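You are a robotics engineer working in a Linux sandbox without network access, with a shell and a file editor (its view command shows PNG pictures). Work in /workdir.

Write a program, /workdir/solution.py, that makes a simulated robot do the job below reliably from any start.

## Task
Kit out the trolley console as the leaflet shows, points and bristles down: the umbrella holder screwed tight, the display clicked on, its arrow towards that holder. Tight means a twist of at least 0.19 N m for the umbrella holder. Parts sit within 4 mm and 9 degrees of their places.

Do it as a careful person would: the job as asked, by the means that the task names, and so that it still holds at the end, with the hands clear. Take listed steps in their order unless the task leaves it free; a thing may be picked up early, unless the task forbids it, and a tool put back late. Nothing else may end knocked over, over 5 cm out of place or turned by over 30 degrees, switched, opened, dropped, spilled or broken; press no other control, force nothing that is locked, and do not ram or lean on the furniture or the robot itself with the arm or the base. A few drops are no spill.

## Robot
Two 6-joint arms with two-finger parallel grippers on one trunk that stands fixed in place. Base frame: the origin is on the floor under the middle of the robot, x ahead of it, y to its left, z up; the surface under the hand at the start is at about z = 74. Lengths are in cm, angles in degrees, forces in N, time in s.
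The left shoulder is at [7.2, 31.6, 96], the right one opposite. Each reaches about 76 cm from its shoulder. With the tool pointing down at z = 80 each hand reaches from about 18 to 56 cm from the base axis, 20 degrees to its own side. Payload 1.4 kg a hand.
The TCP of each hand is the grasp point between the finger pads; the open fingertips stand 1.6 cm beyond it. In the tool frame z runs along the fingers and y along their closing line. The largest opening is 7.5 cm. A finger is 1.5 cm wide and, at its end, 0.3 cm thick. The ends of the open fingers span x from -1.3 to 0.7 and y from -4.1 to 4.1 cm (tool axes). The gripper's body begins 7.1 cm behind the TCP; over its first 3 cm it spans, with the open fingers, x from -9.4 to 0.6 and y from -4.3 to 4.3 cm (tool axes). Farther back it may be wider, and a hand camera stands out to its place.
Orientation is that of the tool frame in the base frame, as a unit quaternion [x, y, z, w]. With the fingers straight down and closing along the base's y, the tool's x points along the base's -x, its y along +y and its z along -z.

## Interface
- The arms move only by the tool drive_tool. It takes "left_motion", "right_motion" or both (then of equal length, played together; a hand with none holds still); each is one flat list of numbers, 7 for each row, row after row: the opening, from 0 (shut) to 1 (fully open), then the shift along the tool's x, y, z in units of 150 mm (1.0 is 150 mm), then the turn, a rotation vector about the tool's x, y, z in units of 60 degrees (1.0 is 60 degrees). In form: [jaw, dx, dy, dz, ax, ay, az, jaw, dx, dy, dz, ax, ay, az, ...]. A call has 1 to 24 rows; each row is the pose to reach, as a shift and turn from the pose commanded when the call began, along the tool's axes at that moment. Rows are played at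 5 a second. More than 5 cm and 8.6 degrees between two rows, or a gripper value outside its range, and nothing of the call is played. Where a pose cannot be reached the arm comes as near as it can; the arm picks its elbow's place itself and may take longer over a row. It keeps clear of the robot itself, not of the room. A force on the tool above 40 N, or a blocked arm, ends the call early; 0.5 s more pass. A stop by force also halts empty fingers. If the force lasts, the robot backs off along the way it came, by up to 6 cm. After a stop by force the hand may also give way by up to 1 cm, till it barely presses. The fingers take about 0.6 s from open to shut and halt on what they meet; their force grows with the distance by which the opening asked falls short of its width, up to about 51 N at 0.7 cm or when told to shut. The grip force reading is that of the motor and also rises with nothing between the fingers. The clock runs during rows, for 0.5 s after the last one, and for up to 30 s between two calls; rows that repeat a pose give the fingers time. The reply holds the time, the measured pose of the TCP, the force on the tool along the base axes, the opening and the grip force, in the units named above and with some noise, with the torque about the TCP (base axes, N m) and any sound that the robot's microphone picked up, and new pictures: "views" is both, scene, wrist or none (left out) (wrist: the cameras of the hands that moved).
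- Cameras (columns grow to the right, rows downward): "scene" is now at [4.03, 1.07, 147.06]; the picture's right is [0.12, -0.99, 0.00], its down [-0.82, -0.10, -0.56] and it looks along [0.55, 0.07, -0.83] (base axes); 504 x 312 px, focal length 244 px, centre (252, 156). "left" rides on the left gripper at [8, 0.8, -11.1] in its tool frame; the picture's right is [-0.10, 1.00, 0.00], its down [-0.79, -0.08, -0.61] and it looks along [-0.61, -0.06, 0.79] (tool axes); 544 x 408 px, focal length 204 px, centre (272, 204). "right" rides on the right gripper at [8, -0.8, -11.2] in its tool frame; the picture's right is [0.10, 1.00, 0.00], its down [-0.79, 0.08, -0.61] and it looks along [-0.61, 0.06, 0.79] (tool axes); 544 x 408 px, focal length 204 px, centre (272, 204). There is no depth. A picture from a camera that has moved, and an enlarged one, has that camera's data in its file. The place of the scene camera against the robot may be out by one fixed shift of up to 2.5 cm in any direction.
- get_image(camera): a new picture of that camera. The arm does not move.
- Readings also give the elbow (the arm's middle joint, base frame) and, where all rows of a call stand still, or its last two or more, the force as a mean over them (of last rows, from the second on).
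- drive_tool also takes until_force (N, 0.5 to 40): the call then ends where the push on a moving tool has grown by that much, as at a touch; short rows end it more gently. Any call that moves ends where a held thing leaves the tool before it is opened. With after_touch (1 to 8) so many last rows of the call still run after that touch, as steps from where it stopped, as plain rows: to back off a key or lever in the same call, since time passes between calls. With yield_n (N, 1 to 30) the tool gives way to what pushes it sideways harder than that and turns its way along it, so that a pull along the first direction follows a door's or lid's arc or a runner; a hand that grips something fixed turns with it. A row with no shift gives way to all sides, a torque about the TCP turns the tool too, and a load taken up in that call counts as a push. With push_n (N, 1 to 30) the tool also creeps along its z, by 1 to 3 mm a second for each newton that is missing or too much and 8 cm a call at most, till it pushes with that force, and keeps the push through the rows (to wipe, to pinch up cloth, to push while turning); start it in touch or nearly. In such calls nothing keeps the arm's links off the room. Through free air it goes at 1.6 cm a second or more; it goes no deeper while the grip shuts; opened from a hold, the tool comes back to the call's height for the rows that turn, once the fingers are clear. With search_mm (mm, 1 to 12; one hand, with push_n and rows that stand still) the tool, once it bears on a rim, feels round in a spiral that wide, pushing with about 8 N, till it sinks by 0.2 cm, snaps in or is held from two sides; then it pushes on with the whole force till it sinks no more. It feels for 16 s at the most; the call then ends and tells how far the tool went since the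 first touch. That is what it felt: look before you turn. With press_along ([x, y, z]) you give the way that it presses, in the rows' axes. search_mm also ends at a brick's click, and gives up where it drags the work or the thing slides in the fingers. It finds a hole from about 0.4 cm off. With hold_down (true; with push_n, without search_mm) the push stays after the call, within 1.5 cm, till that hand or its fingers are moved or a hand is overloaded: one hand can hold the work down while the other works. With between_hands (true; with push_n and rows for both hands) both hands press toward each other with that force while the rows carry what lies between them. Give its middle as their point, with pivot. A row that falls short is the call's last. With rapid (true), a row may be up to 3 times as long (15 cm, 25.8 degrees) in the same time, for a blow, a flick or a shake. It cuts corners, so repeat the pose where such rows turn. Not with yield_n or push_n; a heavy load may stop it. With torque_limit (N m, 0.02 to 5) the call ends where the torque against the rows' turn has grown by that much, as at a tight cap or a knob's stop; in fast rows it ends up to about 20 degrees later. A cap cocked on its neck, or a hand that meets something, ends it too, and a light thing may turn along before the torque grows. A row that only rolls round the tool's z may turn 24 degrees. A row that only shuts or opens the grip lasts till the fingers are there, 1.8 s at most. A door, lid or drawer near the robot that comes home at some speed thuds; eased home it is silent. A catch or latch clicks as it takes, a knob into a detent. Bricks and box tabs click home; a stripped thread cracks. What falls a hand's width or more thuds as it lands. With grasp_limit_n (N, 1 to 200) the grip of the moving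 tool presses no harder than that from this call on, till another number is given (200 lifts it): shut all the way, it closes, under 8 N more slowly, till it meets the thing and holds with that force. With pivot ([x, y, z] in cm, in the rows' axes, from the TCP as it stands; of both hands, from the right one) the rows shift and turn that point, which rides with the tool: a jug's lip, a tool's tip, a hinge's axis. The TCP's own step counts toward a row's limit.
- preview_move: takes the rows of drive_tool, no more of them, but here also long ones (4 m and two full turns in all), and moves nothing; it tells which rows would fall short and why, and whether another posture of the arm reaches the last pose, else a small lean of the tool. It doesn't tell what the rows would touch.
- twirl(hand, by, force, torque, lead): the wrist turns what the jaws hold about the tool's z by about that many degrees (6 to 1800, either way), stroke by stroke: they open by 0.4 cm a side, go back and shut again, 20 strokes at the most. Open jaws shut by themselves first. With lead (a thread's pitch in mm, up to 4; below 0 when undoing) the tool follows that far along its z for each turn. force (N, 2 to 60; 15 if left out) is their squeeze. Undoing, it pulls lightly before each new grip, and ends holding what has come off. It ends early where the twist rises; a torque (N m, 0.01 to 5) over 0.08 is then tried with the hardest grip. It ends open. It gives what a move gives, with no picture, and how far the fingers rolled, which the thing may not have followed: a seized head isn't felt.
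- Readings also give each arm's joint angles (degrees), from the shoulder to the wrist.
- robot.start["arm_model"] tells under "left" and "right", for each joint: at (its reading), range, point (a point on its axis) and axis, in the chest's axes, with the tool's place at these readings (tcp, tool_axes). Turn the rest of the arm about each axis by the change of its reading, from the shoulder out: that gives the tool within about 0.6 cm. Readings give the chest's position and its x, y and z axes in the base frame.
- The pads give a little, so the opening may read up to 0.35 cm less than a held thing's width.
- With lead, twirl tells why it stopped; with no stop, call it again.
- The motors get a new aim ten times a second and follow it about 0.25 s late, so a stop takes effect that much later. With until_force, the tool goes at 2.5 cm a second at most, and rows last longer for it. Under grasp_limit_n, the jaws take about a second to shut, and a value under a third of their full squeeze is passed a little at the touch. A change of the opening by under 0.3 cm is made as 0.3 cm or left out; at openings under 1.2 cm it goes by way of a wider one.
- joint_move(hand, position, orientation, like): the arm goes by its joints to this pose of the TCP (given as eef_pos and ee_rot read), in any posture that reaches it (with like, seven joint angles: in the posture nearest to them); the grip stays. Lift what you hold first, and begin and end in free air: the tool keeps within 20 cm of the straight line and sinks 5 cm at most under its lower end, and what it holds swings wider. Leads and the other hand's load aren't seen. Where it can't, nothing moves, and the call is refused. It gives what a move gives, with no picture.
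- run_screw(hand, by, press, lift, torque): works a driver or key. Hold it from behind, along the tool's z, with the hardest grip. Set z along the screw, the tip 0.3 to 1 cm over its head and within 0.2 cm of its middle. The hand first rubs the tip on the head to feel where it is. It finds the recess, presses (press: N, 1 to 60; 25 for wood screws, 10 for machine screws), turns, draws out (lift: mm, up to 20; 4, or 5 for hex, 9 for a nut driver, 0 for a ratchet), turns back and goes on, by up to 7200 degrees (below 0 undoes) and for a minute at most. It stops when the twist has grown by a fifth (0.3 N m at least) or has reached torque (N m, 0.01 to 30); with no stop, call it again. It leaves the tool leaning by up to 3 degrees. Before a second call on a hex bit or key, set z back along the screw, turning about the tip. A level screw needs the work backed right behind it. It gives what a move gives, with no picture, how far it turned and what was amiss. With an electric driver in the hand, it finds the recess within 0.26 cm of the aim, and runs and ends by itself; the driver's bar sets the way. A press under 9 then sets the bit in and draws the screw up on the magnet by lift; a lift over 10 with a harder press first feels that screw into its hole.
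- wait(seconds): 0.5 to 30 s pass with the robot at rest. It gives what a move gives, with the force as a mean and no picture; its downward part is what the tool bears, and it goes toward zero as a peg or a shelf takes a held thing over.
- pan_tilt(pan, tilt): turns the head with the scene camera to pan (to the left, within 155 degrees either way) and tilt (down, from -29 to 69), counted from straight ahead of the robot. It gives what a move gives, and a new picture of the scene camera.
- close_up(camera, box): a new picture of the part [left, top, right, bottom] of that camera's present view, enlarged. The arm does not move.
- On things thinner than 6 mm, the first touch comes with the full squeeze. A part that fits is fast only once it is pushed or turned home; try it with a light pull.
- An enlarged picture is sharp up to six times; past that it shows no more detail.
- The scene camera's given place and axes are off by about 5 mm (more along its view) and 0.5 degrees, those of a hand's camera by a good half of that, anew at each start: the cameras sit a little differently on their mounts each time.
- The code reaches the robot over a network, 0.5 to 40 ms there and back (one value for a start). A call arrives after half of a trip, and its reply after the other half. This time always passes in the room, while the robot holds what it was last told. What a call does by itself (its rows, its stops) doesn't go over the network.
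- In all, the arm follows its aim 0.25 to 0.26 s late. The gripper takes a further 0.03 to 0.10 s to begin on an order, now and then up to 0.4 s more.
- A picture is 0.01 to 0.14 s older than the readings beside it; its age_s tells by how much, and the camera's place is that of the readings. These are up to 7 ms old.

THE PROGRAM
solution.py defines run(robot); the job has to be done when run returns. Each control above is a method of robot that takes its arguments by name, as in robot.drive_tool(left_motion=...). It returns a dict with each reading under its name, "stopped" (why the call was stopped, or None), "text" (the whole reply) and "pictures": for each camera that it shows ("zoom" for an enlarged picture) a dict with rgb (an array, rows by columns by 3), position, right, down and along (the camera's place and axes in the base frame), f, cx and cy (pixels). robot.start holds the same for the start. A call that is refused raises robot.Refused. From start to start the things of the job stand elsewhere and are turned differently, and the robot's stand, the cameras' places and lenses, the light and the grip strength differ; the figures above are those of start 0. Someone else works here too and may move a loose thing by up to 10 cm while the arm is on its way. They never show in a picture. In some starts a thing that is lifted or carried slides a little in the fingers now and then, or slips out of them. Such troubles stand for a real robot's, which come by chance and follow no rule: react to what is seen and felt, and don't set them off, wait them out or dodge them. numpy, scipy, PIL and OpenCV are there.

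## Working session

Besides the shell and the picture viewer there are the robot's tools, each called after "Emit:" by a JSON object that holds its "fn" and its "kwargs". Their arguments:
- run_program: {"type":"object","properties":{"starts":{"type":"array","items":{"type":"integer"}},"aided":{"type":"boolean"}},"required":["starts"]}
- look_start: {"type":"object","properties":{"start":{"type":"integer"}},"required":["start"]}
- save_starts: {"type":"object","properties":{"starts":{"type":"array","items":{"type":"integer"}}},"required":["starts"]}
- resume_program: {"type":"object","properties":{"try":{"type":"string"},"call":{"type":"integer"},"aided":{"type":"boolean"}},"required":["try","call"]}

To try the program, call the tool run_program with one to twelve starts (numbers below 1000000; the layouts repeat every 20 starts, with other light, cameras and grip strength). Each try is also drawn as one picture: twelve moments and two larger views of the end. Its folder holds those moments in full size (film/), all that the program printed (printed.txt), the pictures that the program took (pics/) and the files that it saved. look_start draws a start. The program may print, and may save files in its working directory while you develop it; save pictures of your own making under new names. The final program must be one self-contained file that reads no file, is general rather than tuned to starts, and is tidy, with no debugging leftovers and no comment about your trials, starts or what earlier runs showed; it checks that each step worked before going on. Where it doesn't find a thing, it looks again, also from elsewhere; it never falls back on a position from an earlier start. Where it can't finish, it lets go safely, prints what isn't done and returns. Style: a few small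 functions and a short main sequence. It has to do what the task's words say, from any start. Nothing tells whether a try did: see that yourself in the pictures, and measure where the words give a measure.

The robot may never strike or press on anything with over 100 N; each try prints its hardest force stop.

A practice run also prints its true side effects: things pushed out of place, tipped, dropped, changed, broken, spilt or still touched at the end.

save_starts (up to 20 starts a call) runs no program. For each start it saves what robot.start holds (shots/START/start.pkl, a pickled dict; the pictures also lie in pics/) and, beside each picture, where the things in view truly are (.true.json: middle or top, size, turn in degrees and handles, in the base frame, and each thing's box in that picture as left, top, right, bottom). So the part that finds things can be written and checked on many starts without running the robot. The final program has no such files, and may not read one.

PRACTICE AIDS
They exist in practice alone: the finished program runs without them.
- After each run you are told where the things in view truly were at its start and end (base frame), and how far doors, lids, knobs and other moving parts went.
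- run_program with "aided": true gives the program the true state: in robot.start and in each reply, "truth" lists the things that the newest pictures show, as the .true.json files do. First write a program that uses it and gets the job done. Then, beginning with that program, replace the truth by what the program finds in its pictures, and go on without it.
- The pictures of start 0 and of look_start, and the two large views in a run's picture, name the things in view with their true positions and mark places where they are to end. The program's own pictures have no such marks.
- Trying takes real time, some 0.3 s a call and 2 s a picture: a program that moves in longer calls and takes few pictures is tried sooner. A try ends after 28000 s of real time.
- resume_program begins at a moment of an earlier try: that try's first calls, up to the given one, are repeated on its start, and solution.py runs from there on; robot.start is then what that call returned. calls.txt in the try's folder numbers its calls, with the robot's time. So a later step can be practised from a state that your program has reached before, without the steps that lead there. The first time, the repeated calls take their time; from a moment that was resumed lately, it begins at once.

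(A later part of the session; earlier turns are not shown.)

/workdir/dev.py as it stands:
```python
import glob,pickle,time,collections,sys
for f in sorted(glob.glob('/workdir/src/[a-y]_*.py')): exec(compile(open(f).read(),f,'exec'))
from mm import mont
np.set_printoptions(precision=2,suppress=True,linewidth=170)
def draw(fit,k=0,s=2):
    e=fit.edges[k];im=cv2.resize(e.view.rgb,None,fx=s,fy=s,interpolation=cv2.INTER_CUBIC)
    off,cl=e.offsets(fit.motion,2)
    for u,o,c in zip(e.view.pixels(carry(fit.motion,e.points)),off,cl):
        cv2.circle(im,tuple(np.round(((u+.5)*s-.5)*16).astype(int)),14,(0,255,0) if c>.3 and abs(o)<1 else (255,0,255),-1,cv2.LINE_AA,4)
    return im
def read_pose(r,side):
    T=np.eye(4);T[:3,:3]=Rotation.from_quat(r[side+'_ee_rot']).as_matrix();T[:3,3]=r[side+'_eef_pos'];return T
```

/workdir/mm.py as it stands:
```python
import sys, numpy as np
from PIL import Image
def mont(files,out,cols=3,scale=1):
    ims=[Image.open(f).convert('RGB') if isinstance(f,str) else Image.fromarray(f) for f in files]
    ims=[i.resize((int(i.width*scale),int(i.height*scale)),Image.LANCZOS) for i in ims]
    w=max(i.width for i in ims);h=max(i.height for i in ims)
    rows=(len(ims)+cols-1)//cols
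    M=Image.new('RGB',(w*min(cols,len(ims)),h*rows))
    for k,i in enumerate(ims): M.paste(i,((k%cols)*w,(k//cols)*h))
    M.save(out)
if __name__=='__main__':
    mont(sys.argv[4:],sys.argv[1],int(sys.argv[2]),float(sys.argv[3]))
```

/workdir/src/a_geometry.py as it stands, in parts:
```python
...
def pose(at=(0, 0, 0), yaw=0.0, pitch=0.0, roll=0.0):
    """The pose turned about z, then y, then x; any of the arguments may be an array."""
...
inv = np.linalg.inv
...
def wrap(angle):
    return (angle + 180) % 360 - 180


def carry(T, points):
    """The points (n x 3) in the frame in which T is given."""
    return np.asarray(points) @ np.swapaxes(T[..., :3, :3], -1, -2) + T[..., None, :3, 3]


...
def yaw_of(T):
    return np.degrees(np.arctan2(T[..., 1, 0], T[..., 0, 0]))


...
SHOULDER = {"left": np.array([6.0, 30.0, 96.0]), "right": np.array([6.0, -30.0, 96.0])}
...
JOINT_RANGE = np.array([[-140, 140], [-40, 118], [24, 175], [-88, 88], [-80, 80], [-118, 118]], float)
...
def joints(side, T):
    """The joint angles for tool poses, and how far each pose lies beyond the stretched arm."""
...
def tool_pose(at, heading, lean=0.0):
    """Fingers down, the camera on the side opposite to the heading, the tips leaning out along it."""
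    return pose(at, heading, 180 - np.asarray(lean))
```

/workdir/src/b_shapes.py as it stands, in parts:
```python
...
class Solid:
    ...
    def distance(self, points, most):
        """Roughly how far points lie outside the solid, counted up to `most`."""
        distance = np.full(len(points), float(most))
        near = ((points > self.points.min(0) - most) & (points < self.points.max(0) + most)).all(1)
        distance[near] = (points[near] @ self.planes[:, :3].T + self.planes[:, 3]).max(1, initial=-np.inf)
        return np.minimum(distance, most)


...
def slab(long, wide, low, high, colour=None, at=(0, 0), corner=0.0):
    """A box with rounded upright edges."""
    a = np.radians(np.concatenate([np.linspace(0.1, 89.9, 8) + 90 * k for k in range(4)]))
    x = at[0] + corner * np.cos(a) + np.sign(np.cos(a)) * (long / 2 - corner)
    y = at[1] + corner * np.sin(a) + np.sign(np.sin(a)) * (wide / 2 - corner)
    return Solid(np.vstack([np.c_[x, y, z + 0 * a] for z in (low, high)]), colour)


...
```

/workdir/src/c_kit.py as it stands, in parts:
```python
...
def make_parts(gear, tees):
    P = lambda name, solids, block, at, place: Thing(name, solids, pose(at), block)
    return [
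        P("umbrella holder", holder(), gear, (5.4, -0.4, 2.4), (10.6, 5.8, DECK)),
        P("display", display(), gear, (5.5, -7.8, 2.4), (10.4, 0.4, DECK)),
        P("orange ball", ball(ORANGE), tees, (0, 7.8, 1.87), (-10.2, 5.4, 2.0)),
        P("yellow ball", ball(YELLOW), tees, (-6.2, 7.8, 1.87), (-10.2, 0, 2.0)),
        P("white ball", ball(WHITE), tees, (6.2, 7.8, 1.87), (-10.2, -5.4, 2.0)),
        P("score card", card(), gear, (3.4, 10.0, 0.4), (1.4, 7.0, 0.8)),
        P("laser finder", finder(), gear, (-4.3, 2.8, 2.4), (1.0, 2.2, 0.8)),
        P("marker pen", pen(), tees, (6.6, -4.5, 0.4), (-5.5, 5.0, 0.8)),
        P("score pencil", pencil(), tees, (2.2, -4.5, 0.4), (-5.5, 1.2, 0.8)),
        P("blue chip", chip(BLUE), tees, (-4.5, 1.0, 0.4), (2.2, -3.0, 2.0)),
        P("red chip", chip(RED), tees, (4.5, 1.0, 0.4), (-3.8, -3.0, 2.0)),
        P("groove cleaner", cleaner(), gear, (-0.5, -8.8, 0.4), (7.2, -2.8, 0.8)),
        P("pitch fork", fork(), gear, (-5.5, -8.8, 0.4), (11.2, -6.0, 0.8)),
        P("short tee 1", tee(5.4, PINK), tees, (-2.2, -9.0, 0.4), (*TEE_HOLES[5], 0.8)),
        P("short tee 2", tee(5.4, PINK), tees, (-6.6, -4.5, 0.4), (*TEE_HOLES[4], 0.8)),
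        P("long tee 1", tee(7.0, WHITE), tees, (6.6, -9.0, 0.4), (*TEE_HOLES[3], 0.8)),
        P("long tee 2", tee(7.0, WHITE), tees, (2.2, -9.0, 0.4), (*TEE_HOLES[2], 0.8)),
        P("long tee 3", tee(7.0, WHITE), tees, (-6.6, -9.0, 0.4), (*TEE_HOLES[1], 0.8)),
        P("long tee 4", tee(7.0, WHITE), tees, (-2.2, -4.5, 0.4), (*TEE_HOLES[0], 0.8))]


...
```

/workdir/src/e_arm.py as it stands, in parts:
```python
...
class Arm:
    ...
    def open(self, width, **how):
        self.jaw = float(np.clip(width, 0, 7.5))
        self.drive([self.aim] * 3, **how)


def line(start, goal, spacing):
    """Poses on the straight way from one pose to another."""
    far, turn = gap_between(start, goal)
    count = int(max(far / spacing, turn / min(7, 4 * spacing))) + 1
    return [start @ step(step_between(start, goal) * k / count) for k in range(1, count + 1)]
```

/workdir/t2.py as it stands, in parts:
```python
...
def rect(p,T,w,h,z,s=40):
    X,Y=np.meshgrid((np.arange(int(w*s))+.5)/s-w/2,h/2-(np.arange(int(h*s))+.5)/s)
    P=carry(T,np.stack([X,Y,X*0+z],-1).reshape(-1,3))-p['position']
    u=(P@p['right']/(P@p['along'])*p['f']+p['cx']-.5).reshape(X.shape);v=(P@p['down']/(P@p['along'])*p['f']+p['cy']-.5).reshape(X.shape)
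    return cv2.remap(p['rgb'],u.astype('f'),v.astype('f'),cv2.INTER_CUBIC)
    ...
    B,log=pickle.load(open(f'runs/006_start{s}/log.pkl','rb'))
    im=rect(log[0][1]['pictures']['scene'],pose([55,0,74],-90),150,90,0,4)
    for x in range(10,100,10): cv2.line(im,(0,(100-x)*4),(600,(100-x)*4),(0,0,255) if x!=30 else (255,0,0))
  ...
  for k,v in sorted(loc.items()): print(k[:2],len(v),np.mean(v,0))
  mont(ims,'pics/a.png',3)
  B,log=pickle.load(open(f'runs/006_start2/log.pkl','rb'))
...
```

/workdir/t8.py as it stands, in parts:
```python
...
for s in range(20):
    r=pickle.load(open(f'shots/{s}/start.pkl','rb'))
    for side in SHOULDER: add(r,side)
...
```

Emit:
{"fn": "run_program", "kwargs": {"starts": [14], "aided": true}}

```text
start 14: the program ran to its end; ended at 18 s after 6 calls; force stops 0; side effects: none; picture: runs/008_start14/film.png
truly, at the start (base frame, cm): trolley console middle [49.6, -18.5, 76.4], turned -169.0 degrees; match ball middle [56.7, 4.8, 78.0], turned 154.0 degrees; match ball middle [62.1, 15.9, 78.0], turned -156.0 degrees; match ball middle [59.4, 10.4, 78.0], turned -106.0 degrees; long tee middle [47.1, 23.6, 77.9], turned -116.0 degrees; long tee middle [43.3, 15.6, 77.9], turned -116.0 degrees; long tee middle [41.4, 11.7, 77.9], turned -116.0 degrees; long tee middle [49.3, 17.7, 77.9], turned -116.0 degrees; short tee middle [45.2, 19.6, 77.1], turned -116.0 degrees; short tee middle [51.2, 21.6, 77.1], turned -116.0 degrees; score pencil middle [47.3, 13.8, 78.9], turned -116.0 degrees; marker pen middle [45.5, 9.7, 79.2], turned -116.0 degrees; marker chip middle [51.4, 9.3, 76.4], turned -116.0 degrees; marker chip middle [55.2, 17.4, 76.4], turned -116.0 degrees; pitch fork middle [36.3, -38.0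, 78.2], turned -94.0 degrees; groove cleaner middle [35.9, -42.9, 78.9], turned -94.0 degrees
truly, at the end (base frame, cm): trolley console middle [49.6, -18.5, 76.4], turned -169.0 degrees; match ball middle [56.7, 4.8, 78.0], turned 154.0 degrees; match ball middle [62.1, 15.9, 78.0], turned -156.0 degrees; match ball middle [59.4, 10.4, 78.0], turned -106.0 degrees; long tee middle [47.1, 23.6, 77.9], turned -116.0 degrees; long tee middle [43.3, 15.6, 77.9], turned -116.0 degrees; long tee middle [41.4, 11.7, 77.9], turned -116.0 degrees; long tee middle [49.3, 17.7, 77.9], turned -116.0 degrees; short tee middle [45.2, 19.6, 77.1], turned -116.0 degrees; short tee middle [51.2, 21.6, 77.1], turned -116.0 degrees; score pencil middle [47.3, 13.8, 78.9], turned -116.0 degrees; marker pen middle [45.5, 9.7, 79.2], turned -116.0 degrees; marker chip middle [51.4, 9.3, 76.4], turned -116.0 degrees; marker chip middle [55.2, 17.4, 76.4], turned -116.0 degrees; pitch fork middle [36.3, -38.0, 78.2], turned -94.0 degrees; groove cleaner middle [35.9, -42.9, 78.9], turned -94.0 degrees
None (np.float64(0.07071067811880768), np.float64(0.3951609360094403))
None (np.float64(0.05916079783107183), np.float64(0.31345601066463796))
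console [0.74 0.33 0.32 0.21 0.4  0.3 ] [0.81 0.34]
gear block [0.8  0.27 0.26 0.26 0.36 0.32] [0.67 0.37]
tee block [0.7  0.25 0.29 0.29 0.25 0.26] [0.74 0.36]
-2.208172089034065 0.7488481475427551 [-0.02  0.01 -0.01  0.03  0.26  0.04]
-2.208172089034065 0.7523584919919273 [-0.01  0.01 -0.02  0.    0.08  0.02]
-2.208172089034065 0.7534163298558147 [-0.01  0.01 -0.02  0.    0.04  0.01]
14.3932204246521
[ 50.03 -18.49  74.  ] -168.63154827875996
[ 45.13 -44.11  74.  ] -93.97913373287507
[52.66 13.72 74.  ] -115.39725808093233
```

```bash
cd /workdir && cat > t11.py <<'E'
from dev import *
from t2 import rect
import json
L={};ims=[]
for s in range(20):
    T={t['name']:t for f in glob.glob(f'shots/{s}/pics/*.true.json') for t in json.load(open(f))['things']}
    def P(*opts):
        for n,v in opts:
            if n in T: return pose([*T[n]['centre'][:2],74],T[n]['yaw'])@pose([-v[0],-v[1],0])
    L[s]=[P(('trolley console',(0,0))),P(('gear block',(0,0)),('groove cleaner',(-.5,-8.8)),('pitch fork',(-5.5,-8.8)),('laser finder',(-4.3,2.8)),('score card',(3.4,10))),P(('tee block',(0,0)),('marker pen',(6.6,-4.5)),('score pencil',(2.2,-4.5)))]
    st=pickle.load(open(f'shots/{s}/start.pkl','rb'));p=dict(st['pictures']['scene']);p['position']=np.array(p['position'])+[.2,-.4,-1.6]
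    im=rect(p,pose([58,0,74],-90),120,84,0,3)
    for x in range(20,100,10): cv2.line(im,(0,(100-x)*3),(600,(100-x)*3),(0,0,255) if x!=30 else (255,0,0))
    cv2.line(im,(180,0),(180,360),(0,0,255))
    for sd in SHOULDER: cv2.circle(im,(int(180-SHOULDER[sd][1]*3),94*3),50*3,(0,255,0))
    cv2.putText(im,str(s),(5,20),0,.7,(255,255,255),2)
    ims.append(im)
    print(s,[None if T is None else (*T[:2,3].round().astype(int).tolist(),round(yaw_of(T))) for T in L[s]])
pickle.dump(L,open('layouts.pkl','wb'))
mont(ims,'pics/a.png',5)
E
python3 t11.py
```

```text
0 [(54, 10, -90), (50, -21, -62), (47, 38, -76)]
1 [(59, 2, -156), (55, -27, -88), (54, 33, -93)]
2 [(44, 2, 9), (45, -28, -113), (42, 27, -94)]
3 [(64, -7, -162), (57, -36, -81), (54, 19, -98)]
4 [(60, -5, -166), (47, -31, -89), (57, 21, -88)]
5 [(52, -4, -5), (46, -29, -103), (56, 20, -97)]
6 [(64, -4, 95), (63, -32, -108), (51, 29, -123)]
7 [(61, -6, 104), (60, -38, -115), (49, 23, -90)]
8 [(53, 2, -87), (45, -27, -67), (48, 32, -91)]
9 [(60, -2, 90), (50, -33, -73), (56, 29, -119)]
10 [(58, 0, 158), (61, -32, -80), (54, 29, -70)]
11 [(54, 10, 52), (64, -21, -86), (53, 39, -85)]
12 [(52, -16, -150), (58, -43, -86), (54, 17, -62)]
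13 [(52, -1, 40), (46, -32, -76), (50, 27, -96)]
14 [(50, -18, -169), (45, -44, -94), (52, 14, -116)]
15 [(66, -4, -20), (62, -31, -89), (56, 27, -86)]
16 [(51, 4, 89), (55, -23, -96), (52, 39, -56)]
17 [(50, 0, 0), (43, -35, -111), (40, 23, -89)]
18 [(54, -1, 80), (49, -32, -78), (54, 28, -106)]
19 [(57, -6, -168), (57, -33, -96), (53, 26, -103)]
```

View /workdir/pics/a.png

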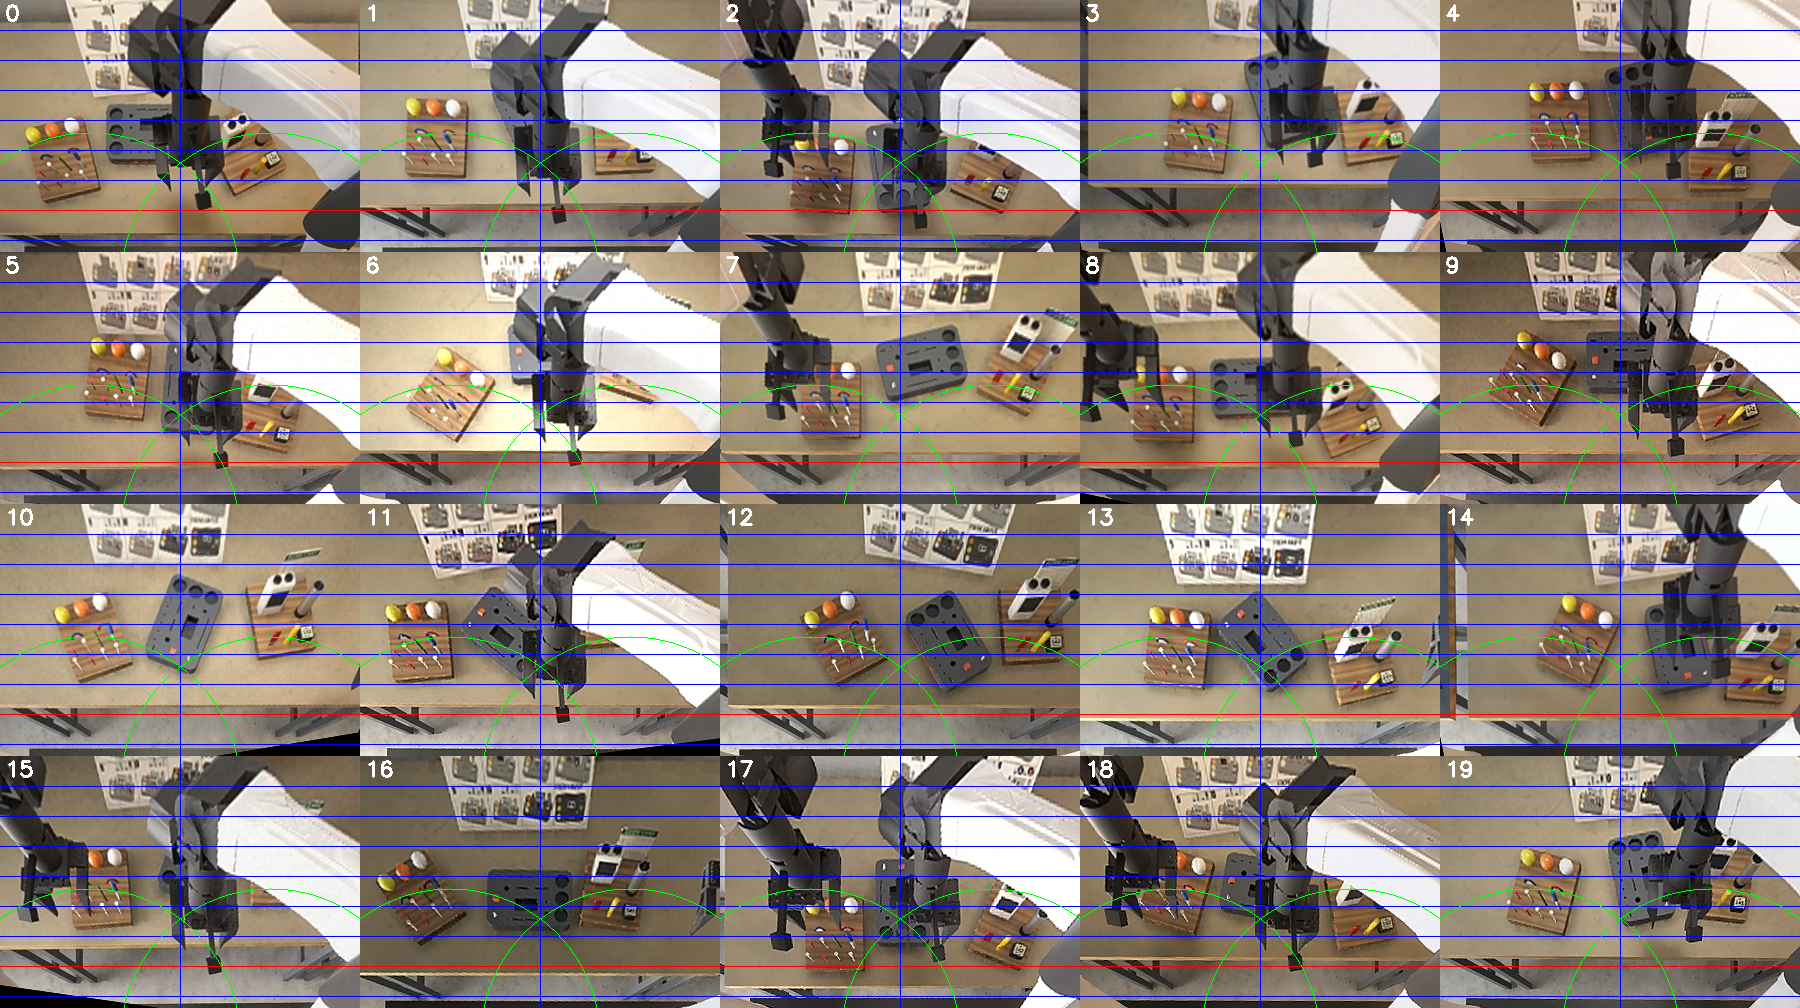

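```bash
cd /workdir && cat > t12.py <<'E'
from dev import *
L=pickle.load(open('layouts.pkl','rb'))
EDGE=[22,36,26,38,33,29,34,34,29,30,33,33,30,29,30,37,28,24,32,33]
def slack(side,T):
    q,b=joints(side,T);return np.minimum(q-JOINT_RANGE[:,0],JOINT_RANGE[:,1]-q).min(-1)-100*b
R=np.arange(0,360,20)
spec=[('holder','right',(10.6,5.8,12),R,[0,10,20,30]),('display','right',(10.4,.4,5.5),[0,90,180,270],[0,10,20,30]),('card','right',(1.4,7,13.5),[0,180],[0,10,20,30,40]),('finder','right',(1,2.2,12.5),[0,180],[0,10,20,30,40]),
('fork','right',(11.2,-6,10.5),[0,90,180,270],[0,10,20,30,40]),('pen','left',(-5.5,5,12.5),R,[10,20,30,40]),('chip','left',(2.2,-3,7.8),[0,180],[0,10,20,30,40]),('chip2','left',(-3.8,-3,7.8),[0,180],[0,10,20,30,40]),('tee','left',(8.5,-6.6,9.5),R,[10,20,30,40]),('tee0','left',(-5.5,-6.6,11),R,[10,20,30,40])]
def ease(C):
    out=[]
    for n,side,at,hs,ls in spec:
        h,l=[a.ravel() for a in np.meshgrid(hs,ls)]
        out.append(np.minimum(slack(side,C[:,None]@tool_pose(at,h,l)),22-.5*l).max(1))
    return np.array(out).T
rim=slab(27,17.55,0,.1,corner=2.2).edge_points[::14]+[0,0,1];blk=slab(19,24,-50,50)
if __name__=='__main__':
  print('   ',' '.join(f'{y:4d}' for y in range(-180,180,15)))
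  for s in range(20):
    c,g,t=L[s];G=np.mgrid[EDGE[s]+8:EDGE[s]+24:1.5,c[1,3]-9:c[1,3]+12:1.5,-180:180:15].reshape(3,-1)
    C=pose(np.c_[G[0],G[1],G[0]*0+74],G[2]);P=carry(C,rim)
    d=np.min([blk.distance(carry(inv(b),P.reshape(-1,3)),3).reshape(len(C),-1).min(1) for b in (g,t)],0)
    ok=(d>.3)&(P[...,0].min(1)>EDGE[s]-1);e=ease(C[ok]).min(1)
    print(f'{s:3d}',' '.join(('*' if abs(wrap(y-yaw_of(c)))<=7.5 else ' ')+f'{e[G[2][ok]==y].max(initial=-99):3.0f}' for y in range(-180,180,15)))
E
time python3 t12.py
```

```text
    -180 -165 -150 -135 -120 -105  -90  -75  -60  -45  -30  -15    0   15   30   45   60   75   90  105  120  135  150  165
  0   17   17   17   17   17   17 * 17   17   12    5    8   12   12    7    7   12    7   12   12   12   12   15   17   17
  1    7    7 *  7    7    7    7   12  -24  -72  -54  -38  -27  -20  -27  -36  -35  -36   -0    7    2    2    5    7    7
  2   17   17   12   16   17   17   17   13  -10   -6    7    7    7 *  7    7    7    7    7   12   12   12   12   12   17
  3    2 *-14  -26  -27  -26    7    7  -25  -50  -38  -43  -41  -33  -42  -57  -77  -76  -23    2    2  -21  -12  -14    2
  4    7 *  7    2    5    7   12   15    7  -40  -24   -1    2    2    2  -18  -43  -35    2    7    5    2    2    6    7
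  5   12    7    7  -99  -99   17   17  -99  -74   -6    2    7 *  7    7    2  -99  -99    7   12  -99  -99   12   11   12
  6    9    7    7    7    7   12   12    7  -39  -27  -16  -14    2  -13  -23  -24  -21    2 *  7    7    5    7    7    7
  7    7    7    2    7    7   12   12    7  -22  -14  -16  -13    2  -15  -25  -30  -31    2    7 *  7    2    7    7    7
  8   17   12   12   12   12   17 * 17   12  -24  -29  -12    7    7    7    7    7    7    7   12   10    7   12   12   12
  9   12   12   12   12   12   17   17   12    1    2    2    7    7    6    2    2    2    7 * 12    7    7   12   12   12
 10   12    7    7    7    7   12   14    7  -29    0   -2    2    2   -1  -19  -16  -18    5    7    7    7    7    7 * 12
 11   12   12    7   12    9   12   12  -12  -65  -73  -54  -32  -28  -38  -43 *-23  -15    2    2    2    2    7    7   12
 12    7    2 *  2  -23    3   11   12    7    2    2    2    2    2    2  -40  -73  -41    2    7    3    2    7    2    7
 13   17   12   12   12   12   17   17   12    1    7    2    7    7    7    7 *  7    7    7   12   11    7   12   12   12
 14    2 *  2    2  -12    7   12   12    7    2    2   -1    2    2  -11  -52  -61  -32    2    7    2    2    6    2    2
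 15    7    7    2    7    7    7   12  -23  -66  -36  -36 *-33  -25  -33  -41  -41  -43  -15    2    2    2    2    2    7
 16   17   13   12   15   14   17   17   12  -31  -42  -16    7    7    7    7    7    2    4 *  7    7    7    7   12   12
 17   17   12   12   12   17   17   17   17   12   11    7   11 * 12    9    7   12   12   12   16   12   12   12   12   12
 18   12   12    7   12   12   12   17    7  -26    2    2    2    2    2  -14  -13    2 *  7    7    7    7    7    7   12
 19   12 *  7    7    7    7   12   14    7  -35  -17   -2    2    2   -1  -19  -16  -14    5    7    7    7    7    7    7
real	0m5.523s
user	0m7.673s
sys	0m0.358s
```

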